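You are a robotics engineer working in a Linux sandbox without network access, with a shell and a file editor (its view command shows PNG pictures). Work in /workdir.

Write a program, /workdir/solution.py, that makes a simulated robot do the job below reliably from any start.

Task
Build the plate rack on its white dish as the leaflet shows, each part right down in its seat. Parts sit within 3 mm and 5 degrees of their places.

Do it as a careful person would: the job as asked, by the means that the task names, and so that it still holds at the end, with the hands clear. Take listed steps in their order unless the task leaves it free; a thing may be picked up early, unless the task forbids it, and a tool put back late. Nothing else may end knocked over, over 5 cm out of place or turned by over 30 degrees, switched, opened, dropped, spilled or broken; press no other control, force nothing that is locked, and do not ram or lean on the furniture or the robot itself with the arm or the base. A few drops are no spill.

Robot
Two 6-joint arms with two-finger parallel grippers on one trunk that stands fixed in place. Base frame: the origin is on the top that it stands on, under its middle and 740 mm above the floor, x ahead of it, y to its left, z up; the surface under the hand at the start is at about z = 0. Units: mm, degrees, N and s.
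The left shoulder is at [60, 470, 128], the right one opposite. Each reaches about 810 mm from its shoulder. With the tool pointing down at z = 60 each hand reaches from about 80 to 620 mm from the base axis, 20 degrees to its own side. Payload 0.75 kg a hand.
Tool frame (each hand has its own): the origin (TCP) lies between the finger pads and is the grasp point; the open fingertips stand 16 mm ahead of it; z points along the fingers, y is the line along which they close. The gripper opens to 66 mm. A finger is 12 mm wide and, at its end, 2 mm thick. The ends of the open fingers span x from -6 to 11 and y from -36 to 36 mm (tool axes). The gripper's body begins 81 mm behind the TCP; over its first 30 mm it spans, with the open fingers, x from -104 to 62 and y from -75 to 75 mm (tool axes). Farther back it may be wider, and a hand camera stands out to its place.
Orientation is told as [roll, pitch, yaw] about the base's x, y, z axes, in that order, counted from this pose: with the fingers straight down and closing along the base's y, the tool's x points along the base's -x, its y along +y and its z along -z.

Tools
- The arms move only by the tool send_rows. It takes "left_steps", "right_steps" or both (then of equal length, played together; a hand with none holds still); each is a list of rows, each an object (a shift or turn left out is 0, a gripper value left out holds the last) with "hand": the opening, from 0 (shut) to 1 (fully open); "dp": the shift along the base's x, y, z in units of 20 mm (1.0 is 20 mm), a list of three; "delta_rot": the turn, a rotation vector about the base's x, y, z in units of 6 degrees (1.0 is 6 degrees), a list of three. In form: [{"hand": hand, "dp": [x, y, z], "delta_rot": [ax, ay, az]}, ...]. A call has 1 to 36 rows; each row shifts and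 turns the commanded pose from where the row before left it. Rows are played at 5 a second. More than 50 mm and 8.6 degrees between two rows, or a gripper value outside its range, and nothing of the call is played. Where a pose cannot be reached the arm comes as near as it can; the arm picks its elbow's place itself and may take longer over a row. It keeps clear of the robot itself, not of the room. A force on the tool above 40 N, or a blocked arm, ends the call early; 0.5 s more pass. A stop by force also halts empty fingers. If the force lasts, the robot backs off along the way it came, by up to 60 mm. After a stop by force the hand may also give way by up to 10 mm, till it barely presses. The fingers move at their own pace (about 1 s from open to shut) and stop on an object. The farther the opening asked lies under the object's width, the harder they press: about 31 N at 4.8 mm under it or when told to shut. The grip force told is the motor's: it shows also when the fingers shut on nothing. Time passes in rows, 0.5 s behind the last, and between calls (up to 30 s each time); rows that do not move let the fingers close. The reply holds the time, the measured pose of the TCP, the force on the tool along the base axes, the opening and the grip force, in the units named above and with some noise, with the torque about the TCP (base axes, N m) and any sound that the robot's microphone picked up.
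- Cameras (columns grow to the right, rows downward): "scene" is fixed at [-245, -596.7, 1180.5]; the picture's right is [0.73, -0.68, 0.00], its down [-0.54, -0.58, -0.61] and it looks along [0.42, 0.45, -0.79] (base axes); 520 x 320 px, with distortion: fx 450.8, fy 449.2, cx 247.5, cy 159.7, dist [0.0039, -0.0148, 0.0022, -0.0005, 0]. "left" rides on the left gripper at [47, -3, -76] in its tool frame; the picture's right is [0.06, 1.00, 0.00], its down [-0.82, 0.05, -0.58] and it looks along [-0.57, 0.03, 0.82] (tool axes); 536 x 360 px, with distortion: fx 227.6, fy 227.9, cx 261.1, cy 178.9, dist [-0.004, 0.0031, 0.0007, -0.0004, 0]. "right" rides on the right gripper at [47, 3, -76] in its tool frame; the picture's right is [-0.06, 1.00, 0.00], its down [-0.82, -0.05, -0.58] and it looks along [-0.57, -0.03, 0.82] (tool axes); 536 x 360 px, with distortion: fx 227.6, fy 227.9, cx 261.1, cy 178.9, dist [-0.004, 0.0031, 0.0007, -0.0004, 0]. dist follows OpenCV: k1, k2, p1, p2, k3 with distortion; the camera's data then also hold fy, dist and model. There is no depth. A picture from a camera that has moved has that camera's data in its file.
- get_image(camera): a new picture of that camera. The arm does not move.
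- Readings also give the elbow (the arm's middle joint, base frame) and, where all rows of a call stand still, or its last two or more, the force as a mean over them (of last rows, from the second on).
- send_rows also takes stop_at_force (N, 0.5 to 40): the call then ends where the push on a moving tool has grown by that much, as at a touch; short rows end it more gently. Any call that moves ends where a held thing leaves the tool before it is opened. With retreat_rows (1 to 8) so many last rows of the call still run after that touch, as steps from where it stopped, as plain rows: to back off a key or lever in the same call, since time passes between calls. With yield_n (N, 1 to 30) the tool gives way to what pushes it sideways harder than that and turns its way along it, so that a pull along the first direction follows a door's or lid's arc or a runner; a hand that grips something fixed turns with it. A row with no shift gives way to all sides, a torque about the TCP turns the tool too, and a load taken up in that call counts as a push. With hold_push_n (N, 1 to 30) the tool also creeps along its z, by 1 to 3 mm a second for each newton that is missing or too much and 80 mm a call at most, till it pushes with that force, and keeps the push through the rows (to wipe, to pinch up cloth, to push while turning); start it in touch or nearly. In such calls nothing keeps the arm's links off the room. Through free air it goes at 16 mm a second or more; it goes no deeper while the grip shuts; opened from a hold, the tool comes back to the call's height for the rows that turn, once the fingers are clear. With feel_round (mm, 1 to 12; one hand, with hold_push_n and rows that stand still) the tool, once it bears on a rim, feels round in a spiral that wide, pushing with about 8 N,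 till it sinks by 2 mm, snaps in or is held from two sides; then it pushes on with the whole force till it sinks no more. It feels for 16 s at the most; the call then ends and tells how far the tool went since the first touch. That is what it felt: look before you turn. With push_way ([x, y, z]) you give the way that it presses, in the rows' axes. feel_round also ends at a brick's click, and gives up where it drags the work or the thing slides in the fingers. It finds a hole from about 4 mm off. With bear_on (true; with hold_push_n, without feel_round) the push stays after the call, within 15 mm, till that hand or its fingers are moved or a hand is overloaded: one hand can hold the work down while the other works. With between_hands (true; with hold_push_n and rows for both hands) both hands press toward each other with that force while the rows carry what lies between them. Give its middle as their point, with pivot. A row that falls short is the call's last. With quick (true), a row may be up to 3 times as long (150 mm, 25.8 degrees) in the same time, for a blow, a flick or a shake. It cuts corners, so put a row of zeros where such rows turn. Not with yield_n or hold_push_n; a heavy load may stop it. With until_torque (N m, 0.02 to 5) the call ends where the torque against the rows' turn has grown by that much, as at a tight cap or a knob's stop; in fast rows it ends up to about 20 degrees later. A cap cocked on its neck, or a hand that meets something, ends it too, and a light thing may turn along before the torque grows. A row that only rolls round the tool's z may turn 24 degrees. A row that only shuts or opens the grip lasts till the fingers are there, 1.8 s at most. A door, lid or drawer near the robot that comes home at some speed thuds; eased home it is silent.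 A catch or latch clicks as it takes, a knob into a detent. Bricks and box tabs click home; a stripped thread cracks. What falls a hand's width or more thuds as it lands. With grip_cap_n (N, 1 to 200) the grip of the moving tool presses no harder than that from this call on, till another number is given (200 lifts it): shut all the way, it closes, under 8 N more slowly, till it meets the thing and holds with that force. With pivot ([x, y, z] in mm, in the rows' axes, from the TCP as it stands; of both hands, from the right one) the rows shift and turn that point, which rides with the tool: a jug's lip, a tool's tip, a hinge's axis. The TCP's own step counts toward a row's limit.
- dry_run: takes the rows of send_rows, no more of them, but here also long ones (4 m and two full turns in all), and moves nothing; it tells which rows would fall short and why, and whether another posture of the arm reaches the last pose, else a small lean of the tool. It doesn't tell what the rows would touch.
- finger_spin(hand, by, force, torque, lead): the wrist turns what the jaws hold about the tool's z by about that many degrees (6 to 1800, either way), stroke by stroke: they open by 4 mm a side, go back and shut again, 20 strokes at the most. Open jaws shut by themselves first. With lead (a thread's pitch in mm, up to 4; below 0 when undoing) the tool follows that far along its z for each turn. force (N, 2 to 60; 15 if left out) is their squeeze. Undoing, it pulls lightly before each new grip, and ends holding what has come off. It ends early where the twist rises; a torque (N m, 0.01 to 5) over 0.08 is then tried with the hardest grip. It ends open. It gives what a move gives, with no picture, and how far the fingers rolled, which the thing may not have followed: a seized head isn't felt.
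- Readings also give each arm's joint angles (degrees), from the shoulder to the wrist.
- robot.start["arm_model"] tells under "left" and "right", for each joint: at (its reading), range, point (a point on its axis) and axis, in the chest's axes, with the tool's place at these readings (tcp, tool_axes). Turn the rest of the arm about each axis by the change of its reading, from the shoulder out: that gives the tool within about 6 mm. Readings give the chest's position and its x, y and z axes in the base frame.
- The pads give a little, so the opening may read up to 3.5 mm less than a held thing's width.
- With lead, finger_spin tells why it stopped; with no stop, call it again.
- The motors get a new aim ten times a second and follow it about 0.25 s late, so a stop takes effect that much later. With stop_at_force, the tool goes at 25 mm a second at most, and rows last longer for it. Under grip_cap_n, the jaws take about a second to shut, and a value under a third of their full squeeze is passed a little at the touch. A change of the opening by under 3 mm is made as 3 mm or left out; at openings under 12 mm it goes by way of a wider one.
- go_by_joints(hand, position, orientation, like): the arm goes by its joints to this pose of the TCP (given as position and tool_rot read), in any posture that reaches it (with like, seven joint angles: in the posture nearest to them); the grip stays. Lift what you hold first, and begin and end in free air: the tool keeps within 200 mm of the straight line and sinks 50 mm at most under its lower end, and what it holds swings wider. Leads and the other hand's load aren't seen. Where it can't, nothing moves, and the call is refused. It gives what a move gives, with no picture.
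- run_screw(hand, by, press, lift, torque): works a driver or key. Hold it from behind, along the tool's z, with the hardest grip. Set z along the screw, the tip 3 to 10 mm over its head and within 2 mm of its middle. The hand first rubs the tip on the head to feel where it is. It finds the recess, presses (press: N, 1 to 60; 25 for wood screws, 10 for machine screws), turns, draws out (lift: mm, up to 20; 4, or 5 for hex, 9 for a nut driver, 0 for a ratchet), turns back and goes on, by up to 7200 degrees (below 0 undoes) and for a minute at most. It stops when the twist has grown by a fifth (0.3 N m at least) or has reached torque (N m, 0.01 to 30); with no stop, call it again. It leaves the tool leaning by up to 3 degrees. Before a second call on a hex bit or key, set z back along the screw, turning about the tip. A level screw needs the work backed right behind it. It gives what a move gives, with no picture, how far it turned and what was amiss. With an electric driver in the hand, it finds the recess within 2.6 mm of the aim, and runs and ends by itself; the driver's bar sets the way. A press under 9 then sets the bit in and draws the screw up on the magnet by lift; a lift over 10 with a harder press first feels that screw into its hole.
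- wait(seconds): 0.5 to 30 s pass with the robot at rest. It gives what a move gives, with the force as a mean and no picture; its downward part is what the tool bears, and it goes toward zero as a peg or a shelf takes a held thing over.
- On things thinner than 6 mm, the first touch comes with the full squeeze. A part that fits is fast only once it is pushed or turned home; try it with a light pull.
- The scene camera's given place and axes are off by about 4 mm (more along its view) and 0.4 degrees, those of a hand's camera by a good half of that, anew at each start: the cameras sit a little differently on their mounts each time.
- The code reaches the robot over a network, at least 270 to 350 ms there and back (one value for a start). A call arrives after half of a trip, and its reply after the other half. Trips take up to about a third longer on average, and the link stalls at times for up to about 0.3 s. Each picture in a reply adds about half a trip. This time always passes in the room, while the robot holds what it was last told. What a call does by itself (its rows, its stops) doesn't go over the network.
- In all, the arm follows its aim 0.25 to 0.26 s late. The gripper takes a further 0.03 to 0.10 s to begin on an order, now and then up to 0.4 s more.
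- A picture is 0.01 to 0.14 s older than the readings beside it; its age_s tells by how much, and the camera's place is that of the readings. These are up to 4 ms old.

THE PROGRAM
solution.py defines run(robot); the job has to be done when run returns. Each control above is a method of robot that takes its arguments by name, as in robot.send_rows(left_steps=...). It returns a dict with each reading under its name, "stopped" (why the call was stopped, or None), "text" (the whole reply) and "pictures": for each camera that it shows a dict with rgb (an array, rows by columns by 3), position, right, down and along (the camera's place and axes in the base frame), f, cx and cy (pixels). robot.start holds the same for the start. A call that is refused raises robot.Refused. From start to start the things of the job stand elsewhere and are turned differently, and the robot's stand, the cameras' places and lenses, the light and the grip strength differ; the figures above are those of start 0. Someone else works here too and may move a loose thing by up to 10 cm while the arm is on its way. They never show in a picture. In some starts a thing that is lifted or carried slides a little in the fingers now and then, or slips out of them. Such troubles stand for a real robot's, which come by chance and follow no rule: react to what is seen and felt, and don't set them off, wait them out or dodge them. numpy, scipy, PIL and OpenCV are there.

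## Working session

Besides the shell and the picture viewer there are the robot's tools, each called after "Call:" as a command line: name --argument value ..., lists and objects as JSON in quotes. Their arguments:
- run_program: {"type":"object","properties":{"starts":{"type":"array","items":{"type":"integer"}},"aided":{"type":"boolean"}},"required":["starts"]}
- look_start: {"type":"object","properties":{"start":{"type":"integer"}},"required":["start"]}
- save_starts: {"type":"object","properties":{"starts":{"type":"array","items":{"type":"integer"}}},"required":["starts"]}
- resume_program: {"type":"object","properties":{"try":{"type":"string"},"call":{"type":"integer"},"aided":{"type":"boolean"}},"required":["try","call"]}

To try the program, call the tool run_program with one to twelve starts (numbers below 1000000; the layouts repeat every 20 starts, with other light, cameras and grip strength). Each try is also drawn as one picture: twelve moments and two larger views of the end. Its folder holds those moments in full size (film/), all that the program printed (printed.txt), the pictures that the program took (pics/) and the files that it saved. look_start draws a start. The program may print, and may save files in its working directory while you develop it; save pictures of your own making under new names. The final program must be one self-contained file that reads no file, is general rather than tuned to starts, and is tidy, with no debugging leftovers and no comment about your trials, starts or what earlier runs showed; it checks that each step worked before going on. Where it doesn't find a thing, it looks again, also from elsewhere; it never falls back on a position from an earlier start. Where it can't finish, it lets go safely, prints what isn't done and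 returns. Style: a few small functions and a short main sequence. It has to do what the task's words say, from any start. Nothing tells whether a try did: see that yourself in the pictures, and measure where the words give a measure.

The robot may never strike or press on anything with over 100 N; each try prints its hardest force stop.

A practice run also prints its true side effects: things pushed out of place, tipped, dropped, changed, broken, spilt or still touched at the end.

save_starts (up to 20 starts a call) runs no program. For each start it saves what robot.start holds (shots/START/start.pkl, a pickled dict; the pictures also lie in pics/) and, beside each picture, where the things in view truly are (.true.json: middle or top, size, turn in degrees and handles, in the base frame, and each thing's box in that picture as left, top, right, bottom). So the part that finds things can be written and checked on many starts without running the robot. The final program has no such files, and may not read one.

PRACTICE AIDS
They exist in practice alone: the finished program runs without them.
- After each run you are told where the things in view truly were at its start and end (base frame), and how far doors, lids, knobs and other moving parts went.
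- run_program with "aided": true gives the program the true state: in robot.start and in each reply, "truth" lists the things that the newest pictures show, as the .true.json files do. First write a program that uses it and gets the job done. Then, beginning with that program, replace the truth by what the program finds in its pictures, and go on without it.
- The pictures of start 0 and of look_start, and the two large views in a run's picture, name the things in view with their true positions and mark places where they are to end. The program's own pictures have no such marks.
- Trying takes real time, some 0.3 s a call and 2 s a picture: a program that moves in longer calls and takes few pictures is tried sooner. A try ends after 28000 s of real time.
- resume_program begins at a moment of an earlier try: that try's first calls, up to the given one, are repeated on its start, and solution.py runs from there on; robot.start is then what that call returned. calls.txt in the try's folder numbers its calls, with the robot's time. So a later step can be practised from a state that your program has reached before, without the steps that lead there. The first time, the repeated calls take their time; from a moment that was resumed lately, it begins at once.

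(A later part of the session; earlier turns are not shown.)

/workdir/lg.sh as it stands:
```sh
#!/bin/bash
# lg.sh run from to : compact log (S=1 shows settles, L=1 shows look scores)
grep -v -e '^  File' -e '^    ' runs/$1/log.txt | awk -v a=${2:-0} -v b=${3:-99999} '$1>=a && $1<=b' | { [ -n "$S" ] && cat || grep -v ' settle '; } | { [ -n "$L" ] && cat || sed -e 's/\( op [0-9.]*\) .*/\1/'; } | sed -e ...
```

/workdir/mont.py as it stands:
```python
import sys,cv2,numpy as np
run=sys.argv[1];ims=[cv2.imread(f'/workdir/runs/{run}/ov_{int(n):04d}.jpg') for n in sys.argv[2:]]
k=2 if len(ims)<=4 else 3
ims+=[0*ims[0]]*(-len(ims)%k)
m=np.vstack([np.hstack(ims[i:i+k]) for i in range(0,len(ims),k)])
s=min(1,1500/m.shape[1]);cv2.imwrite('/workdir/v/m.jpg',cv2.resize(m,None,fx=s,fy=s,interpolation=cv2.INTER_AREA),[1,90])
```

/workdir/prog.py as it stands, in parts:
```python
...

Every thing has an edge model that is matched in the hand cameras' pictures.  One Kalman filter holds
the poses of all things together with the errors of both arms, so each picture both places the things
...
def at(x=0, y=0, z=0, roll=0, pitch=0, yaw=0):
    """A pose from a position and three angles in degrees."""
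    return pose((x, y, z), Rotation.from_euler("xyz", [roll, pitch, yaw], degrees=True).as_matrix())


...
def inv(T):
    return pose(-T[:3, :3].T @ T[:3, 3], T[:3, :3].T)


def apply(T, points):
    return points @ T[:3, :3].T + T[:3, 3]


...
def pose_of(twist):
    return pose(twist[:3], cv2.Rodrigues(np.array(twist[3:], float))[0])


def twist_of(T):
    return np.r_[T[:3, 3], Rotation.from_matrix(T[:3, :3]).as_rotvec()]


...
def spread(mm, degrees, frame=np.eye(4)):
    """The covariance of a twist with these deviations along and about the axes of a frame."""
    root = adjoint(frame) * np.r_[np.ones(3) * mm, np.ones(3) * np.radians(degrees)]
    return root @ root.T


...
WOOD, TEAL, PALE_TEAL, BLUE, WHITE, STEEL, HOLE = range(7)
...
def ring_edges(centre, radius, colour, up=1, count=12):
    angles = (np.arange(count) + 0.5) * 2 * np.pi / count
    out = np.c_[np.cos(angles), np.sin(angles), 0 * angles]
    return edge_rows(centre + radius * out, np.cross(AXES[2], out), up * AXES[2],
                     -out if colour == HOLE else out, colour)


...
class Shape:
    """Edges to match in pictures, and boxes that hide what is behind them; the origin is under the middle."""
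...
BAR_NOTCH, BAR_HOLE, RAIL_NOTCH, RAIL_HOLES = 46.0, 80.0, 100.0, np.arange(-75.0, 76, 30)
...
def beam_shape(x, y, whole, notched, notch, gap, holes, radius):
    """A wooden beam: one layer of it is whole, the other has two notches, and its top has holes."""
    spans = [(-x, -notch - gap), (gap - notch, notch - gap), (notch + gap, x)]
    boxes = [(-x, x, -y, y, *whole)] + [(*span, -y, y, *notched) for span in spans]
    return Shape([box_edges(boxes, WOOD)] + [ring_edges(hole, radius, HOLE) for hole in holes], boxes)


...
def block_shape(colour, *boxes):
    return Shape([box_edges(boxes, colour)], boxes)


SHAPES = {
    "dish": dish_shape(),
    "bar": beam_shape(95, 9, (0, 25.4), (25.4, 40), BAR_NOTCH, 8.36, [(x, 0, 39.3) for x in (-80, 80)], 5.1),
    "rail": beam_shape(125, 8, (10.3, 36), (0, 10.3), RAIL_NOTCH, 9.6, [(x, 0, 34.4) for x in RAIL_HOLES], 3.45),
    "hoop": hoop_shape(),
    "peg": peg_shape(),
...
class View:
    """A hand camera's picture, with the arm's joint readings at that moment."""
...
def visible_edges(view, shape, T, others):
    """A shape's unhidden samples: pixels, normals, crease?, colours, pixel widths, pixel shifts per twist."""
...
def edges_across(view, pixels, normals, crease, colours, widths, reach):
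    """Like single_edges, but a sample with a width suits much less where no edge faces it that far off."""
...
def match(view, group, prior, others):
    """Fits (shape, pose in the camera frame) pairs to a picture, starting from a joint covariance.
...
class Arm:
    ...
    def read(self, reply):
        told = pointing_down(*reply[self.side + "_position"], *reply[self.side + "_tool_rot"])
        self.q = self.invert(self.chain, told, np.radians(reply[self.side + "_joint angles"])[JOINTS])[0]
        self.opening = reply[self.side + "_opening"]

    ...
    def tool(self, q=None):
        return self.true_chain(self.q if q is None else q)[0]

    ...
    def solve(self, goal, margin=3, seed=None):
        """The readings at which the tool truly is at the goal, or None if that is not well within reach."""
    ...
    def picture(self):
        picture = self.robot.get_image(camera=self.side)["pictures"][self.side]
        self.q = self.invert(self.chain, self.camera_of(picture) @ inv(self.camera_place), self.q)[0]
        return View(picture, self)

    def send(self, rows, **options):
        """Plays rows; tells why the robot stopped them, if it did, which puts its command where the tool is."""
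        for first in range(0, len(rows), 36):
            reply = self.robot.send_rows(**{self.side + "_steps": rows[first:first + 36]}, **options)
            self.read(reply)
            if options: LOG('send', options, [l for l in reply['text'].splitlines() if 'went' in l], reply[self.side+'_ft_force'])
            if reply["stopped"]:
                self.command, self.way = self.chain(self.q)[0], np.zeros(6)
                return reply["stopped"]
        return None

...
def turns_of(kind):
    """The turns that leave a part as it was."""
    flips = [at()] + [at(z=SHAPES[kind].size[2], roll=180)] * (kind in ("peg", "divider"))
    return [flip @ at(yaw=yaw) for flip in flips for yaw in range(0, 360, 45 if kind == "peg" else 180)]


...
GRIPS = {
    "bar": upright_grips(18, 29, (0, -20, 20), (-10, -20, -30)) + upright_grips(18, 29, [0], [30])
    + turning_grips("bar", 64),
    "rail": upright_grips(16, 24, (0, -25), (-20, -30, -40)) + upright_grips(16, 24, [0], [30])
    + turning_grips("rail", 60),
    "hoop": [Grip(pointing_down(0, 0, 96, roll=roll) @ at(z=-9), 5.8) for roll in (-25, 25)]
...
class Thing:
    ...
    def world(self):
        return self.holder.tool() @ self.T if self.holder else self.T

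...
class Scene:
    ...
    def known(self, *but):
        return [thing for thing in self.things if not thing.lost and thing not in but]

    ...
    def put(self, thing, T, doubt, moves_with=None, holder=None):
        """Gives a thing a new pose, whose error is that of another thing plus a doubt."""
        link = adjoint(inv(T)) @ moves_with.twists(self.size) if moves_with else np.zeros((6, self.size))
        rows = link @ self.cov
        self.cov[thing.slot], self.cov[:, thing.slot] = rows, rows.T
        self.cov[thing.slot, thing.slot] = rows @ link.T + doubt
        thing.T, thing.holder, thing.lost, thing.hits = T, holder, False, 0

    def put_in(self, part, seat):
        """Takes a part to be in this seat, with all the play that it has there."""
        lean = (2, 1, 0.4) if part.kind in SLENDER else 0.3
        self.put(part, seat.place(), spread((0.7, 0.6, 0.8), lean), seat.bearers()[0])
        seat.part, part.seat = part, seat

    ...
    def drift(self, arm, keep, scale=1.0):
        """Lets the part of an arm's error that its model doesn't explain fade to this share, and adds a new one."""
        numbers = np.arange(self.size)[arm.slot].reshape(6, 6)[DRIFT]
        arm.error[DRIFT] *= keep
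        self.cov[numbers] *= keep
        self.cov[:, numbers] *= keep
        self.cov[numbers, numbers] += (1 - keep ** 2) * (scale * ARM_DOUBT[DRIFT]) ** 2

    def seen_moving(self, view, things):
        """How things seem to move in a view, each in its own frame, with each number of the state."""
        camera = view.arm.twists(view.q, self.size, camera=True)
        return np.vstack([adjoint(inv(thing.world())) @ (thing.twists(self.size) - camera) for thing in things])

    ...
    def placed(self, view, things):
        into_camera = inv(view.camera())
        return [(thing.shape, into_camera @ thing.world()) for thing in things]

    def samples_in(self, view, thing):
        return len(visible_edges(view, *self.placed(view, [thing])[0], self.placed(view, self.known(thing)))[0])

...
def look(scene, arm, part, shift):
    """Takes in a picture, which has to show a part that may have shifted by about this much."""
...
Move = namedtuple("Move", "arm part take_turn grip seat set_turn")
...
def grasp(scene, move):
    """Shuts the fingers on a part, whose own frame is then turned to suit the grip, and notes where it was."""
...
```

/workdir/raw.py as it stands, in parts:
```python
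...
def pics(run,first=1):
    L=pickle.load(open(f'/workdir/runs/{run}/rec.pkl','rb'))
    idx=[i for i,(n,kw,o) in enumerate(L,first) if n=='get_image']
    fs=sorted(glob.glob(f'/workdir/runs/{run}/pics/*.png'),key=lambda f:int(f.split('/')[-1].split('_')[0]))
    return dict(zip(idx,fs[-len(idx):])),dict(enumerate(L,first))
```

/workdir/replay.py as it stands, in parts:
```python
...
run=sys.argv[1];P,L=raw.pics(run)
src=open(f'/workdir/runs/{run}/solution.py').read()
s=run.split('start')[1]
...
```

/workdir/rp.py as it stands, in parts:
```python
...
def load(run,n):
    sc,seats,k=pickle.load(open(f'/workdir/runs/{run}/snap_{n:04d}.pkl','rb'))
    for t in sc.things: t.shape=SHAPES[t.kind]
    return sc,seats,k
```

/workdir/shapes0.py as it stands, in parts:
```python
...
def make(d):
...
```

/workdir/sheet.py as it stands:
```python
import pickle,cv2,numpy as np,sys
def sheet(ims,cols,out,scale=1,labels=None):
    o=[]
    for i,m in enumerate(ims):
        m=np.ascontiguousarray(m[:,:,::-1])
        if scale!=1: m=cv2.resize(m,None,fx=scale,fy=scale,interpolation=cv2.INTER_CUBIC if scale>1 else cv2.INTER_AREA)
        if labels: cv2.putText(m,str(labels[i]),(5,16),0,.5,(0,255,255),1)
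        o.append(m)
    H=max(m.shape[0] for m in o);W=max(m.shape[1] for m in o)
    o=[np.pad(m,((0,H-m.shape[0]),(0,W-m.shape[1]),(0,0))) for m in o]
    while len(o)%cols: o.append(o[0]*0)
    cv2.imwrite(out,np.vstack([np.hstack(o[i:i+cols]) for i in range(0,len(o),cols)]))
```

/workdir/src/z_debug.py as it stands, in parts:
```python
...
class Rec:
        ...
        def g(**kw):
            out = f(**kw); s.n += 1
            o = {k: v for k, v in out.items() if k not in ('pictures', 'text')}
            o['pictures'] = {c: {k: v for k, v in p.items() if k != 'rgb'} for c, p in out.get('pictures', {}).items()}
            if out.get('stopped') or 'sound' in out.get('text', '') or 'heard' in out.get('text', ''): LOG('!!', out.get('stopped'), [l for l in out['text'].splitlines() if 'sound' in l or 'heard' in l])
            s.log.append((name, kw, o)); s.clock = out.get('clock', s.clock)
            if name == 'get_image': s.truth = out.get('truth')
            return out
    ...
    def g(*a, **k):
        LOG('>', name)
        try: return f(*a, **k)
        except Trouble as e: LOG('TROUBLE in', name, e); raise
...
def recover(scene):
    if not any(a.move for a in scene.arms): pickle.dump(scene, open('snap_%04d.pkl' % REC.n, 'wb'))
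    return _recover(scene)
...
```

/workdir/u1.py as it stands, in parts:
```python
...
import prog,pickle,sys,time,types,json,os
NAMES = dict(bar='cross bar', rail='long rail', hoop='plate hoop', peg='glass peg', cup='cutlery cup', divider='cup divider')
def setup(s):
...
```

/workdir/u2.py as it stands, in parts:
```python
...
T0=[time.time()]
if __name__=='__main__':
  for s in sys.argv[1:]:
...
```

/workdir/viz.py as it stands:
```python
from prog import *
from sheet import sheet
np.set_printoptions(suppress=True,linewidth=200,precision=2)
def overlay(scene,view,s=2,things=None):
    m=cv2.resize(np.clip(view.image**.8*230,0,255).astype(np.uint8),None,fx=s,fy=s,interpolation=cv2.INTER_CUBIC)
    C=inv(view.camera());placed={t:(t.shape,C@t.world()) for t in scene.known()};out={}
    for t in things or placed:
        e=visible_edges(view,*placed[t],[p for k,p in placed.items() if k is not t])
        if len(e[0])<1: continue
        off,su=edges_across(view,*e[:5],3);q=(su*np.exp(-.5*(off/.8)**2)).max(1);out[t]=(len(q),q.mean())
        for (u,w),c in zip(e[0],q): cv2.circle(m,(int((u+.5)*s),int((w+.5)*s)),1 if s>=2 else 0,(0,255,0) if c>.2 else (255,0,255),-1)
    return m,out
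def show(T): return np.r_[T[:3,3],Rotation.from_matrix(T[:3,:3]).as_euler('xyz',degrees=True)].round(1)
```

```bash
cd /workdir && L=1 W=330 ./lg.sh 017_start10 366 390 | grep -v "travel room"; python mont.py 017_start10 379 381 389 394 2>&1 | tail -1; ls runs/017_start10/ov_03[6-9]*
```

```text
366 809 look l [368 157.4 197.4 179.3 14.1 133.6] op 65.9 rai:59/0.54 bar:49/0.46 rai:101/0.50 hoo:46/0.30 hoo:56/0.33 peg:64/0.49  peg [385.9 139.1 42.6 0 0.3 -0.2] dish: [80.9 139.5 26.3 0 0.2 -0.1] true [386 139 97] yaw -51.0 tilt 0 err [0.6 0.5 0.3]
366 809 check peg 0.6 0.1 1
366 809 > next_move
366 809 === move peg 11 right grip 5
366 809 > approach
369 827 look r [451.5 -238 149.5 -179.6 -45 -90.6] op 65.5 dis:72/0.51 peg:104/0.46 div:65/0.31 cup:42/0.27 div?:50/0.04 peg:58/0.50 peg:53/0.63  peg [449.8 -289 20 0.3 -0.2 -90.2] dish: [145.9 -288.5 3.7 0.3 -0.2 -90.1] true [451 -287 75] yaw -90.0 tilt 0 err [0.1 -1.3 -0.3]
372 832 look r [450.3 -250.7 134.2 -180 -45.3 -90.1] op 25.5 peg:104/0.46 div:65/0.33 div?:48/0.04 peg:59/0.48 peg:46/0.66  peg [449.9 -289.1 20 0.4 -0.2 -90.2] dish: [146.1 -288.5 3.8 0.4 -0.2 -90.1] true [451 -287 75] yaw -90.0 tilt 0 err [0.1 -1.3 -0.2]
374 835 look r [449.4 -278.7 107.7 -179.4 -45.4 -90.5] op 25.5 peg:88/0.43 div:66/0.35 peg:44/0.23 peg:54/0.34 peg:52/0.57  peg [449.9 -289.1 20.2 0.3 -0.3 -90.2] dish: [146 -288.6 4 0.4 -0.3 -90.1] true [451 -287 75] yaw -90.0 tilt 0 err [0.1 -1.3 -0 ]
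374 835 > grasp
375 838 > lift
377 841 look r [451.1 -277.7 156.1 -179.4 -45.5 -91 ] op 8.5 peg:55/0.45 div:64/0.33 cup:54/0.26 div:83/0.22 peg:19/0.51  peg held [-54.9 0.3 67.6 -134.7 -0 -90 ] dish: [145.4 -288 53.3 -0.2 -0.5 -0.6] true [451 -287 123] yaw -90.0 tilt 0 err [-0.5 -0.8 1.3]
377 841 > insert
380 853 look r [218.4 132.8 171 179.1 -44.9 45.8] op 8.5 dis?:49/0.09 hoo:364/0.53 bar:73/0.40 rai:112/0.43 hoo:67/0.29 peg:18/0.62  peg held [-54.9 0.1 67.2 -134.8 -0 -90 ] dish: [-80.7 137.6 68.1 0.3 0.7 135.1] true [227 139 136] yaw 45.0 tilt 1 err [-2.4 -0.8 3.1]
385 862 look r [220.2 134.4 160.7 -179.9 -45.3 45.1] op 8.5 dis?:53/0.11 hoo:358/0.53 bar:74/0.42 rai:109/0.46 hoo:71/0.28 peg:18/0.63  peg held [-54.9 0.1 66.9 -134.7 0 -89.9] dish: [-79.3 140.4 58.1 -0.1 -0.1 135.1] true [229 141 126] yaw 45.0 tilt 0 err [-2.8 -0.8 3.1]
387 865 look r [220.1 134.1 151.5 -179.9 -45.5 44.8] op 8.5 dis?:56/0.13 hoo:347/0.53 bar:71/0.45 rai:108/0.45 hoo:74/0.29 peg:17/0.65  peg held [-54.8 0 66.8 -134.7 0 -89.9] dish: [-79.4 140.1 49 -0.3 -0.1 134.9] true [229 141 116] yaw 45.0 tilt 0 err [-3 -1.1 4 ]
389 869 look r [219.7 136.1 150.5 -179.9 -46.4 45.4] op 8.5 dis?:55/0.16 hoo:355/0.54 bar:69/0.43 rai:105/0.49 hoo:75/0.22 peg:20/0.53  peg held [-56 0.3 65.1 -133.3 -0.1 -90.1] dish: [-80.3 141.5 48.5 0.3 0.1 135.4] true [228 143 116] yaw 46.0 tilt 1 err [-2.7 -1.2 3.5]
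389 869 entered [2.3 22.4] 20
390 869 look r [219.8 136.1 150.5 -179.9 -46.4 45.4] op 8.5 dis?:55/0.14 hoo:356/0.54 bar:69/0.45 rai:105/0.49 hoo:75/0.23 peg:20/0.64  peg held [-56.2 0.5 64.5 -133 -0.2 -90.2] dish: [-80.6 140.9 48.7 0.6 0.3 135.4] true [228 143 115] yaw 46.0 tilt 1 err [-2.9 -1.5 4.7]
390 869 after lower [2.1 22.6]
TypeError: unsupported operand type(s) for *: 'int' and 'NoneType'
runs/017_start10/ov_0360.jpg
runs/017_start10/ov_0362.jpg
runs/017_start10/ov_0366.jpg
runs/017_start10/ov_0369.jpg
runs/017_start10/ov_0372.jpg
runs/017_start10/ov_0374.jpg
runs/017_start10/ov_0377.jpg
runs/017_start10/ov_0380.jpg
runs/017_start10/ov_0385.jpg
runs/017_start10/ov_0387.jpg
runs/017_start10/ov_0389.jpg
runs/017_start10/ov_0390.jpg
runs/017_start10/ov_0392.jpg
runs/017_start10/ov_0394.jpg
runs/017_start10/ov_0398.jpg
```

```bash
cd /workdir && python mont.py 017_start10 374 377 385 389
```

```text
(no output)
```

View /workdir/v/m.jpg

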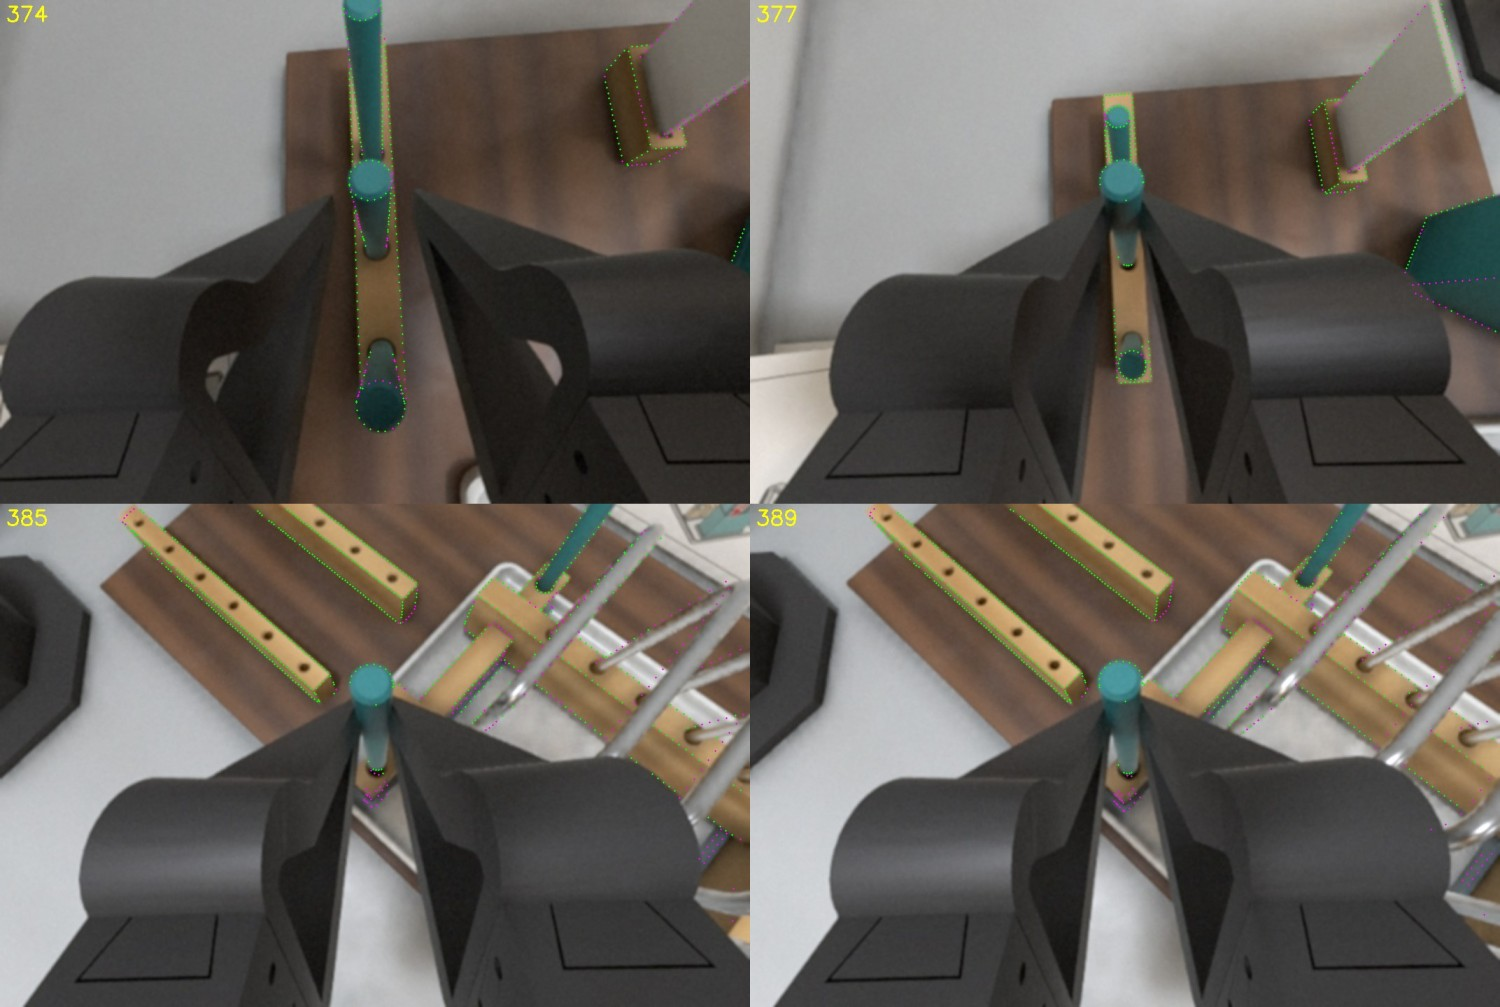

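```bash
cd /workdir && export OMP_NUM_THREADS=1 && cp -r src old/src_d && cat > rp2.py <<'EOF'
"""replay of recorded looks of one move through the present tracker"""
from viz import *
import prog,pickle,glob,re,sys,time,types,os,warnings
warnings.simplefilter('ignore')
NAMES = dict(bar='cross bar', rail='long rail', hoop='plate hoop', peg='glass peg', cup='cutlery cup', divider='cup divider')
class Run:
    def __init__(s,run):
        s.run=run;s.dir=f'/workdir/runs/{run}/';s.rec=pickle.load(open(s.dir+'rec.pkl','rb'))
        s.log=[l.rstrip() for l in open(s.dir+'log.txt') if l[:4].strip().isdigit()]
        s.first=1
        idx=[i for i,(n,kw,o) in enumerate(s.rec,1) if n=='get_image']
        fs=sorted(glob.glob(s.dir+'pics/*.png'),key=lambda f:int(f.split('/')[-1].split('_')[0]))
        s.pics=dict(zip(idx,fs[-len(idx):]));s.ds={e['n']:e for e in pickle.load(open(s.dir+'ds.pkl','rb'))}
        s.moves=[(int(l[:4]),k) for k,l in enumerate(s.log) if '=== move' in l]
    def get_image(s,camera):
        p=dict(s.rec[s.n-1][2]['pictures'][camera]);p['rgb']=cv2.imread(s.pics[s.n])[:,:,::-1].copy();return {'pictures':{camera:p}}
    def sync(s,sc,n):
        s.n=n
        for k in range(n-1,-1,-1):
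            if s.rec[k][0]=='send_rows':
                for a in sc.arms: a.read(s.rec[k][2])
                return
    def err(s,sc,t):
        tr=s.rec[s.n-1][2].get('truth');tr=tr['things'] if isinstance(tr,dict) else tr or []
        D=at(305.5,0,16)@inv(sc.dish.T);c=apply(D@t.world(),t.shape.size*(0,0,.5))
        return min([c-x['centre'] for x in tr if x['name']==NAMES[t.kind]] or [c*np.nan],key=np.linalg.norm)
    def scene(s,n):
        ns=max(int(f[-8:-4]) for f in glob.glob(s.dir+'snap_*.pkl') if int(f[-8:-4])<=n)
        sc=pickle.load(open(s.dir+'snap_%04d.pkl'%ns,'rb'))
        for a in sc.arms: a.robot=s;a.close=lambda:None
        for t in sc.things: t.shape=SHAPES[t.kind]
        return sc,ns
    def play(s,n,cb=None):
        """yields (n, scene, part, phase, trouble) after each look of the move that began at call n"""
        k=[k for m,k in s.moves if m==n][0];sc,ns=s.scene(n)
        if ns!=n: return
        w=s.log[k].split();kind=w[4];arm=sc.arms[w[-3]=='right']
        phase=None;cnt=0;part=None;seat=sc.rack[int(w[5])] if w[5].isdigit() else None
        for l in s.log[k+1:]:
            m=int(l[:4]);w=l.split()
            if 'SETBACK' in l or 'next_move' in l or 'inspect' in l: break
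            if w[2]=='>':
                phase=w[3];cnt=0;s.sync(sc,m)
                if phase=='grasp':
                    held=next((T for j in sorted(s.ds) if j>m for kd,T,h,ip,_ in s.ds[j]['things'] if h),None)
                    if held is None: return
                    j=min(j for j in s.ds if j>m and any(x[2] for x in s.ds[j]['things']));inh=inv(s.ds[j]['tool'])@held
                    turn=min(turns_of(kind),key=lambda u:np.linalg.norm(inv(arm.tool())@part.T@u-inh))
                    grip=min(GRIPS[kind],key=lambda g:np.linalg.norm(twist_of(inv(arm.tool())@part.T@turn@g.tool)*(1,1,1,100,100,100)))
                    arm.move=Move(arm,part,turn,grip,seat,None);prog.grasp(sc,arm.move)
                if phase=='let_go':
                    sc.put(part,part.world(),spread(1,1),part);arm.held,arm.load,arm.move=None,0.,None
                    if seat is None: return
                    sc.put_in(part,seat)
            elif w[2]=='look':
                s.sync(sc,m);e=s.ds[m]
                if part is None:
                    T=[T for kd,T,h,ip,_ in e['things'] if ip]
                    if not T: return
                    part=min([t for t in sc.known() if t.kind==kind],key=lambda t:np.linalg.norm((t.T-T[0])[:3,3]))
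                shift=e.get('shift',{'approach':[2,.3,.3],'lift':[1],'insert':[1,.2,.2,.5,1,1,.2,.2,.5,1,1]+[.5]*50,'let_go':[0]}[phase][cnt]);cnt+=1
                tr=None
                try: prog.look(sc,arm,part,shift)
                except Trouble as t: tr=t
                yield m,sc,part,phase,tr
                if tr: return
if __name__=='__main__':
    r=Run(sys.argv[1])
    for n in map(int,sys.argv[2:]):
        for m,sc,part,phase,tr in r.play(n):
            print(m,phase,part.kind,show(part.T),'err',r.err(sc,part).round(1),' '.join(t.kind[:3]+('' if t.matched else '?')+str(t.samples) for t in sc.known() if t.samples>=12),tr or '')
EOF
python rp2.py 017_start10 366 | head -12;  python rp2.py 017_start3 $(grep "move divider" runs/017_start3/log.txt | head -1 | cut -c1-4)
```

```text
369 approach peg [ 449.8 -289.    20.     0.3   -0.2  -90.2] err [ 0.1 -1.3 -0.3] dis74 peg104 div65 cup42 div?49 peg30 peg58 peg46 
372 approach peg [ 449.9 -289.1   20.     0.4   -0.2  -90.2] err [ 0.1 -1.3 -0.2] peg104 div65 cup37 div?49 peg21 peg59 peg46 
374 approach peg [ 449.9 -289.1   20.2    0.3   -0.3  -90.2] err [ 0.1 -1.3 -0. ] peg88 div66 div?32 peg44 peg54 peg52 
569 approach divider [ 300.  -353.3   15.     6.1    0.4   90.5] err [-0.5 -0.7 -1.2] dis131 peg82 div47 cup218 div35 bar43 bar24 hoo?12 hoo?18 hoo40 peg29 peg22 
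572 approach divider [ 299.7 -353.1   15.     6.     0.3   90.2] err [-0.9 -0.8 -1.1] dis67 peg86 div47 cup124 div43 hoo?14 
575 approach divider [ 299.  -353.    15.2    6.4    0.2   90.3] err [-0.9 -0.7 -0.9] dis38 peg32 div34 div59 Traceback (most recent call last):
  File "/workdir/rp2.py", line 70, in <module>
    for m,sc,part,phase,tr in r.play(n):
                              ~~~~~~^^^
  File "/workdir/rp2.py", line 50, in play
    arm.move=Move(arm,part,turn,grip,seat,None);prog.grasp(sc,arm.move)
                                                ~~~~~~~~~~^^^^^^^^^^^^^
  File "/workdir/prog.py", line 1288, in grasp
    raise Trouble(f"the fingers shut to {arm.opening} mm on the {part.kind}")
prog.Trouble: the fingers shut to 25.5 mm on the peg
Traceback (most recent call last):
  File "/workdir/rp2.py", line 70, in <module>
    for m,sc,part,phase,tr in r.play(n):
                              ~~~~~~^^^
  File "/workdir/rp2.py", line 50, in play
    arm.move=Move(arm,part,turn,grip,seat,None);prog.grasp(sc,arm.move)
                                                ~~~~~~~~~~^^^^^^^^^^^^^
  File "/workdir/prog.py", line 1288, in grasp
    raise Trouble(f"the fingers shut to {arm.opening} mm on the {part.kind}")
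prog.Trouble: the fingers shut to 20.3 mm on the divider
```

```bash
cd /workdir && export OMP_NUM_THREADS=1 && sed -i "s/phase=w\[3\];cnt=0;s.sync(sc,m)/phase=w[3];cnt=0;s.sync(sc,m+(w[3]=='grasp'))/" rp2.py && python rp2.py 017_start10 366 | head -9;  python rp2.py 017_start3 $(grep "move divider" runs/017_start3/log.txt | head -1 | cut -c1-4)
```

```text
369 approach peg [ 449.8 -289.    20.     0.3   -0.2  -90.2] err [ 0.1 -1.3 -0.3] dis74 peg104 div65 cup42 div?49 peg30 peg58 peg46 
372 approach peg [ 449.9 -289.1   20.     0.4   -0.2  -90.2] err [ 0.1 -1.3 -0.2] peg104 div65 cup37 div?49 peg21 peg59 peg46 
374 approach peg [ 449.9 -289.1   20.2    0.3   -0.3  -90.2] err [ 0.1 -1.3 -0. ] peg88 div66 div?32 peg44 peg54 peg52 
377 lift peg [ -54.9    0.3   67.6 -134.7   -0.   -90. ] err [-0.5 -0.8  1.3] peg57 div64 cup54 div82 peg25 peg15 peg42 
380 insert peg [ -54.9    0.1   67.2 -134.8   -0.   -90. ] err [-2.  -0.8  2.7] dis?48 hoo364 bar74 rai111 hoo?37 hoo24 hoo67 peg19 peg31 
385 insert peg [ -54.9    0.1   67.  -134.7    0.   -89.9] err [-2.6 -0.8  2.9] dis?51 hoo358 bar73 rai106 hoo?37 hoo?16 hoo69 peg18 peg27 
387 insert peg [ -54.8    0.    66.8 -134.8    0.   -89.9] err [-2.9 -1.2  3.9] dis?56 hoo347 bar75 rai109 hoo?34 hoo?12 hoo74 peg17 peg22 
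389 insert peg [ -56.     0.3   65.2 -133.3   -0.1  -90.1] err [-2.6 -1.2  3.4] dis?54 hoo354 bar72 rai105 hoo?32 hoo75 peg17 peg24 
390 insert peg [ -56.2    0.5   64.6 -133.    -0.2  -90.2] err [-2.8 -1.5  4.7] dis?55 hoo355 bar69 rai105 hoo?33 hoo75 peg20 peg23 
569 approach divider [ 300.  -353.3   15.     6.1    0.4   90.5] err [-0.5 -0.7 -1.2] dis131 peg82 div47 cup218 div35 bar43 bar24 hoo?12 hoo?18 hoo40 peg29 peg22 
572 approach divider [ 299.7 -353.1   15.     6.     0.3   90.2] err [-0.9 -0.8 -1.1] dis67 peg86 div47 cup124 div43 hoo?14 
575 approach divider [ 299.  -353.    15.2    6.4    0.2   90.3] err [-0.9 -0.7 -0.9] dis38 peg32 div34 div59 
578 lift divider [ -0.3   0.1  83.9 180.   -0.5 179.8] err [-0.2 -0.9  0.3] dis?24 peg95 div40 cup52 div42 
580 insert divider [   0.2   -0.1   77.2  179.4    2.4 -179.2] err [-1.8 -3.2  7.4] dis81 hoo20 cup224 div39 rai17 bar59 peg12 
582 insert divider [   0.3   -0.1   77.4  179.4    2.6 -179.1] err [-1.7 -2.5  6.6] dis84 hoo18 cup245 div36 rai12 bar18 bar49 
584 insert divider [   0.3   -0.1   77.2  179.3    2.6 -179.1] err [-1.4 -3.1  6.9] dis85 hoo18 cup249 div35 rai12 bar47 
586 insert divider [   0.4   -0.1   77.2  179.3    2.6 -179.1] err [-1.3 -3.1  7.1] dis66 hoo14 cup245 div33 bar38 
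589 insert divider [ -1.4   0.1  77.  179.7   1.5 179.9] err [-1.1 -0.2  7.3] dis78 hoo12 cup?183 div19 bar24 
591 insert divider [   0.2    0.    77.   179.4    2.4 -179.4] err [-0.7 -1.9  7. ] dis77 cup247 div39 rai12 bar46 
593 insert divider [   0.3   -0.    77.2  179.4    2.6 -179.3] err [-1.3 -2.6  6.8] dis?83 hoo18 cup245 div36 rai12 bar18 bar50 
596 insert divider [   0.3   -0.    76.8  179.4    2.7 -179.2] err [-0.7 -1.8  6.9] dis?85 hoo14 cup245 div34 rai12 bar48 
598 insert divider [  -2.    -0.3   73.1  179.1    4.4 -179.4] err [-0.4 -1.6 11.6] dis65 hoo12 cup244 div35 bar35 
601 insert divider [ -5.7  -0.   76.1 179.5   4.9 179.7] err [-0.7  1.   8.1] dis78 cup?172 div20 bar24 
```

```bash
cd /workdir && export OMP_NUM_THREADS=1 && cat > u4.py <<'EOF'
from rp2 import *
import copy
r=Run('017_start10')
g=r.play(366)
for m,sc,part,phase,tr in g:
    if m==377: break
arm=part.holder;r.sync(sc,380);view=arm.picture()
sc.drift(arm,0.0)
G=[t for t in sc.known() if not t.holder and sc.samples_in(view,t)>=12]
print([t.kind for t in G], 'err before',r.err(sc,part))
H=sc.seen_moving(view,G);P=H@sc.cov@H.T+np.kron(np.eye(len(G)),spread(.12,.06))
Hp=sc.seen_moving(view,[G[2]]);print(np.sqrt(np.diag(Hp@sc.cov@Hp.T)))
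for scale in (1,1,2,2,3,3,4,4):
    tw,info,gr,cn=match(view,sc.placed(view,G),P*scale**2,sc.placed(view,sc.known(*G)))
    print(scale,tw[12:18].round(2),gr.round(2),cn,(gr*cn).sum().round(1))
for sub in ([2],[2,3],[0,2,3],[1]):
    g=[G[k] for k in sub];H=sc.seen_moving(view,g);P=H@sc.cov@H.T+np.kron(np.eye(len(g)),spread(.12,.06))
    for scale in (1,3):
        tw,info,gr,cn=match(view,sc.placed(view,g),P*scale**2,sc.placed(view,sc.known(*g)))
        print(sub,scale,(Hp@sc.cov@H.T@np.linalg.solve(P,tw)).round(2),gr.round(2),cn)
EOF
python u4.py
```

```text
['dish', 'hoop stand', 'bar', 'rail', 'hoop', 'hoop', 'hoop', 'peg'] err before [-1.27 -0.03  1.89]
[1.36 1.23 1.09 0.   0.   0.  ]
1 [ 0.12  0.69 -0.3   0.    0.   -0.  ] [0.11 0.52 0.38 0.45 0.17 0.21 0.32 0.57] [ 45 363  72 108  37  24  67  31] 320.9
1 [ 0.12  0.69 -0.3   0.    0.   -0.  ] [0.11 0.52 0.38 0.45 0.17 0.21 0.32 0.57] [ 45 363  72 108  37  24  67  31] 320.9
2 [-0.48  0.67 -0.22 -0.   -0.   -0.  ] [0.13 0.53 0.43 0.47 0.23 0.22 0.35 0.58] [ 45 364  73 108  37  23  67  31] 333.5
2 [-0.48  0.67 -0.23 -0.   -0.   -0.  ] [0.13 0.53 0.43 0.46 0.23 0.23 0.34 0.58] [ 45 364  73 109  37  23  67  31] 333.5
3 [-0.61  0.73 -0.33 -0.   -0.01 -0.  ] [0.14 0.53 0.43 0.46 0.24 0.25 0.35 0.57] [ 44 364  73 109  37  24  66  31] 336.4
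3 [-0.61  0.72 -0.34 -0.   -0.01 -0.  ] [0.14 0.53 0.43 0.46 0.24 0.24 0.35 0.57] [ 44 364  73 109  37  24  66  31] 336.3
4 [-0.88  0.8  -0.08  0.   -0.01 -0.  ] [0.13 0.53 0.45 0.47 0.28 0.27 0.35 0.56] [ 45 364  73 109  37  24  66  31] 340.2
4 [-0.88  0.8  -0.09  0.   -0.01 -0.  ] [0.14 0.53 0.45 0.47 0.28 0.27 0.36 0.56] [ 44 364  73 109  37  24  66  31] 340.3
[2] 1 [-1.29  0.7   0.44  0.   -0.    0.  ] [0.43] [74]
[2] 3 [-1.33  0.71  0.55  0.   -0.01  0.  ] [0.44] [74]
[2, 3] 1 [-1.07  0.71  0.76  0.   -0.    0.  ] [0.44 0.46] [ 74 110]
[2, 3] 3 [-1.12  0.73  0.69 -0.   -0.01  0.  ] [0.44 0.47] [ 74 110]
[0, 2, 3] 1 [-1.11  0.74  0.83  0.   -0.    0.  ] [0.13 0.44 0.46] [ 47  74 111]
[0, 2, 3] 3 [-1.12  0.8   0.7  -0.   -0.01  0.  ] [0.13 0.45 0.47] [ 47  74 110]
[1] 1 [ 0.77  1.18 -1.09  0.    0.   -0.  ] [0.53] [364]
[1] 3 [ 0.97  1.76 -2.26  0.01  0.01  0.  ] [0.53] [365]
```

```bash
cd /workdir && export OMP_NUM_THREADS=1 && cat > u5.py <<'EOF'
from rp2 import *
def views(runs,kind,least=150,every=1):
    for run in runs:
        r=Run(run);sc,_=r.scene(100);W={a.side:a.white for a in sc.arms}
        for n,e in list(r.ds.items())[::every]:
            arm=types.SimpleNamespace(q=0,white=e['white'],mount=lambda e=e:e['mount'],opening=e['opening'],tool=lambda q=None,e=e:e['tool'])
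            C=inv(e['tool']@e['mount'])
            for k,(kd,T,h,ip,ma) in enumerate(e['things']):
                if kd!=kind or not ma: continue
                v=View(dict(e['lens'],rgb=cv2.imread(r.pics[n])[:,:,::-1].copy()),arm)
                others=[(SHAPES[x[0]],C@x[1]) for j,x in enumerate(e['things']) if j!=k]
                if len(visible_edges(v,SHAPES[kind],C@T,others)[0])>least: yield run,n,v,C@T,others
if __name__=='__main__':
    V=list(views(['017_start10','017_start0'],'hoop stand',250,2));print(len(V));V=V[::max(1,len(V)//14)]
    def score(l=107,h=31,w=8.2,o=46):
        sh=block_shape(WOOD,(-o-w,-o+w,-l,l,0,h),(o-w,o+w,-l,l,0,h));s=0;c=0
        for run,n,v,T,others in V:
            _,_,g,k=match(v,[(sh,T)],spread(1.5,.7),others);s+=g[0];c+=1
        return round(s/c,3)
    for key,vals in dict(l=(104,105,106,107,108),h=(29,30,31,32),w=(7.6,8,8.4),o=(45.5,46,46.5)).items(): print(key,[(x,score(**{key:x})) for x in vals],flush=True)
EOF
python u5.py
```

```text
34
l [(104, np.float64(0.512)), (105, np.float64(0.505)), (106, np.float64(0.513)), (107, np.float64(0.522)), (108, np.float64(0.538))]
h [(29, np.float64(0.511)), (30, np.float64(0.519)), (31, np.float64(0.522)), (32, np.float64(0.519))]
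w [(7.6, np.float64(0.521)), (8, np.float64(0.522)), (8.4, np.float64(0.525))]
o [(45.5, np.float64(0.539)), (46, np.float64(0.522)), (46.5, np.float64(0.523))]
```

```bash
cd /workdir && export OMP_NUM_THREADS=1 && python - <<'EOF'
import json
for t in json.load(open('shots/3/pics/000_scene.true.json'))['things']: print({k:v for k,v in t.items() if k!='box'})
EOF
cat > u6.py <<'EOF'
from u5 import *
def scan(kind,make,base,steps,least,n=24,runs=['017_start10','017_start0','017_start3'],every=2):
    V=list(views(runs,kind,least,every));V=V[::max(1,len(V)//n)];print(kind,len(V))
    def score(p):
        sh=make(**p);s=0
        for run,n,v,T,others in V:
            _,_,g,k=match(v,[(sh,T)],spread(.7,.3),others);s+=g[0]
        return s/len(V)
    for key,st in steps.items():
        vals=base[key]+st*np.arange(-2,3);sc=[score(dict(base,**{key:x})) for x in vals];base[key]=vals[np.argmax(sc)]
        print('  ',key,' '.join('%.2f:%.3f'%x for x in zip(vals,sc)),flush=True)
if __name__=='__main__':
  if sys.argv[1]=='a':
    scan('hoop stand',lambda l,h,w,o:block_shape(WOOD,(-o-w,-o+w,-l,l,0,h),(o-w,o+w,-l,l,0,h)),dict(l=108,h=31,w=8.2,o=45.5),dict(l=1,o=.3,w=.2,h=.6),200)
    scan('peg stand',lambda l,h,w:block_shape(WOOD,(-l,l,-w,w,0,h)),dict(l=95,h=31,w=10),dict(l=.7,w=.2,h=.6),70)
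  else:
    scan('bar',lambda notch,gap,d,hz,r,hx:beam_shape(95,9,(0,d),(d,40),notch,gap,[(x,0,hz) for x in (-hx,hx)],r),dict(notch=46,gap=8.36,d=25.4,hz=39.3,r=5.1,hx=80),dict(notch=.3,gap=.2,d=.4,hx=.3,r=.2,hz=.5),90)
    scan('rail',lambda notch,gap,d,hz,r:beam_shape(125,8,(d,36),(0,d),notch,gap,[(x,0,hz) for x in RAIL_HOLES],r),dict(notch=100,gap=9.6,d=10.3,hz=34.4,r=3.45),dict(notch=.3,gap=.2,d=.4,r=.2,hz=.5),130)
EOF
python u6.py a > v/o1.txt & python u6.py b > v/o2.txt; wait; cat v/o1.txt v/o2.txt
```

```text
{'name': 'cross bar', 'centre': [421.0, 314.0, 36.0], 'size': [190.0, 18.0, 40.0], 'yaw': -90.0, 'tilt': 0, 'foot_top_z': [16.0, 56.0]}
{'name': 'cross bar', 'centre': [476.0, 314.0, 36.0], 'size': [190.0, 18.0, 40.0], 'yaw': -90.0, 'tilt': 0, 'foot_top_z': [16.0, 56.0]}
{'name': 'long rail', 'centre': [446.0, -1.0, 34.0], 'size': [250.0, 16.0, 36.0], 'yaw': -90.0, 'tilt': 0, 'foot_top_z': [16.0, 52.0]}
{'name': 'long rail', 'centre': [492.0, -1.0, 34.0], 'size': [250.0, 16.0, 36.0], 'yaw': -90.0, 'tilt': 0, 'foot_top_z': [16.0, 52.0]}
{'name': 'plate hoop', 'centre': [291.0, 404.0, 69.0], 'size': [6.0, 98.0, 99.0], 'yaw': -90.0, 'tilt': 0, 'foot_top_z': [20.0, 119.0]}
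{'name': 'plate hoop', 'centre': [291.0, 368.0, 69.0], 'size': [6.0, 98.0, 99.0], 'yaw': -90.0, 'tilt': 0, 'foot_top_z': [20.0, 119.0]}
{'name': 'plate hoop', 'centre': [291.0, 332.0, 69.0], 'size': [6.0, 98.0, 99.0], 'yaw': -90.0, 'tilt': 0, 'foot_top_z': [20.0, 119.0]}
{'name': 'plate hoop', 'centre': [291.0, 296.0, 69.0], 'size': [6.0, 98.0, 99.0], 'yaw': -90.0, 'tilt': 0, 'foot_top_z': [20.0, 119.0]}
{'name': 'plate hoop', 'centre': [291.0, 260.0, 69.0], 'size': [6.0, 98.0, 99.0], 'yaw': -90.0, 'tilt': 0, 'foot_top_z': [20.0, 119.0]}
{'name': 'plate hoop', 'centre': [291.0, 224.0, 69.0], 'size': [6.0, 98.0, 99.0], 'yaw': -90.0, 'tilt': 0, 'foot_top_z': [20.0, 119.0]}
{'name': 'glass peg', 'centre': [451.0, -239.0, 75.0], 'size': [10.0, 10.0, 110.0], 'yaw': -90.0, 'tilt': 0, 'foot_top_z': [20.0, 130.0]}
{'name': 'glass peg', 'centre': [451.0, -287.0, 75.0], 'size': [10.0, 10.0, 110.0], 'yaw': -90.0, 'tilt': 0, 'foot_top_z': [20.0, 130.0]}
{'name': 'glass peg', 'centre': [451.0, -335.0, 75.0], 'size': [10.0, 10.0, 110.0], 'yaw': -90.0, 'tilt': 0, 'foot_top_z': [20.0, 130.0]}
{'name': 'glass peg', 'centre': [451.0, -383.0, 75.0], 'size': [10.0, 10.0, 110.0], 'yaw': -90.0, 'tilt': 0, 'foot_top_z': [20.0, 130.0]}
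{'name': 'cutlery cup', 'centre': [259.0, -250.0, 59.0], 'size': [56.0, 130.0, 85.0], 'yaw': 112.0, 'tilt': 0, 'foot_top_z': [16.0, 101.0]}
{'name': 'cup divider', 'centre': [299.0, -366.0, 66.0], 'size': [49.0, 4.0, 100.0], 'yaw': -90.0, 'tilt': 3, 'foot_top_z': [16.0, 116.0]}
hoop stand 30
   l 106.00:0.476 107.00:0.522 108.00:0.563 109.00:0.566 110.00:0.492
   o 44.90:0.520 45.20:0.555 45.50:0.566 45.80:0.566 46.10:0.564
   w 7.80:0.564 8.00:0.566 8.20:0.566 8.40:0.567 8.60:0.562
   h 29.80:0.556 30.40:0.563 31.00:0.567 31.60:0.566 32.20:0.562
peg stand 25
   l 93.60:0.499 94.30:0.516 95.00:0.524 95.70:0.519 96.40:0.508
   w 9.60:0.520 9.80:0.526 10.00:0.524 10.20:0.525 10.40:0.518
   h 29.80:0.520 30.40:0.527 31.00:0.526 31.60:0.519 32.20:0.508
bar 30
   notch 45.40:0.497 45.70:0.497 46.00:0.499 46.30:0.493 46.60:0.481
   gap 7.96:0.495 8.16:0.494 8.36:0.499 8.56:0.494 8.76:0.492
   d 24.60:0.497 25.00:0.498 25.40:0.499 25.80:0.500 26.20:0.501
   hx 79.40:0.490 79.70:0.499 80.00:0.501 80.30:0.503 80.60:0.501
   r 4.70:0.494 4.90:0.499 5.10:0.503 5.30:0.504 5.50:0.503
   hz 38.30:0.483 38.80:0.497 39.30:0.504 39.80:0.503 40.30:0.496
rail 23
   notch 99.40:0.510 99.70:0.519 100.00:0.521 100.30:0.521 100.60:0.521
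   gap 9.20:0.520 9.40:0.521 9.60:0.521 9.80:0.519 10.00:0.519
   d 9.50:0.517 9.90:0.517 10.30:0.521 10.70:0.521 11.10:0.521
   r 3.05:0.521 3.25:0.521 3.45:0.521 3.65:0.521 3.85:0.521
   hz 33.40:0.521 33.90:0.521 34.40:0.521 34.90:0.548 35.40:0.547
```

```bash
cd /workdir && export OMP_NUM_THREADS=1 && cat > u7.py <<'EOF'
from u5 import *
kind=sys.argv[1]
V=list(views(['017_start10','017_start0','017_start3'],kind,100 if kind=='rail' else 60,3));V=V[::max(1,len(V)//50)];print(len(V))
FIT=[]
for run,n,v,T,others in V:
    tw,_,g,k=match(v,[(SHAPES[kind],T)],spread(.2,.1),others);FIT.append((v,T@pose_of(tw),others))
top,xs=(36,RAIL_HOLES) if kind=='rail' else (40,(-80,80))
for hz in top-np.array([2,1.5,1,.5,0]):
    row=[]
    for r in (np.array([3,3.3,3.6,3.9,4.2,4.5]) if kind=='rail' else np.array([4.8,5.1,5.4,5.7,6,6.3])):
        sh=Shape([ring_edges((x,0,hz),r,HOLE) for x in xs],[(0,0,0,0,0,0)]);Q=[]
        for v,T,others in FIT:
            e=visible_edges(v,sh,T,others)
            if len(e[0]): off,su=edges_across(v,*e[:5],3);Q+=list((su*np.exp(-.5*(off/.8)**2)).max(1))
        row.append('%.1f:%.3f'%(r,np.mean(Q)))
    print(hz,*row,len(Q))
EOF
python u7.py rail > v/o1.txt & python u7.py bar > v/o2.txt; wait; cat v/o1.txt v/o2.txt
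```

```text
88
34.0 3.0:0.420 3.3:0.440 3.6:0.422 3.9:0.364 4.2:0.310 4.5:0.268 3077
34.5 3.0:0.461 3.3:0.495 3.6:0.476 3.9:0.408 4.2:0.343 4.5:0.295 3070
35.0 3.0:0.482 3.3:0.526 3.6:0.514 3.9:0.453 4.2:0.390 4.5:0.341 3068
35.5 3.0:0.461 3.3:0.510 3.6:0.515 3.9:0.482 4.2:0.443 4.5:0.405 3066
36.0 3.0:0.395 3.3:0.447 3.6:0.473 3.9:0.478 4.2:0.478 4.5:0.469 3060
63
38.0 4.8:0.319 5.1:0.338 5.4:0.349 5.7:0.338 6.0:0.311 6.3:0.281 597
38.5 4.8:0.376 5.1:0.397 5.4:0.402 5.7:0.377 6.0:0.341 6.3:0.305 595
39.0 4.8:0.421 5.1:0.457 5.4:0.462 5.7:0.428 6.0:0.383 6.3:0.338 594
39.5 4.8:0.426 5.1:0.475 5.4:0.495 5.7:0.477 6.0:0.436 6.3:0.390 593
40.0 4.8:0.381 5.1:0.435 5.4:0.477 5.7:0.493 6.0:0.489 6.3:0.466 591
```

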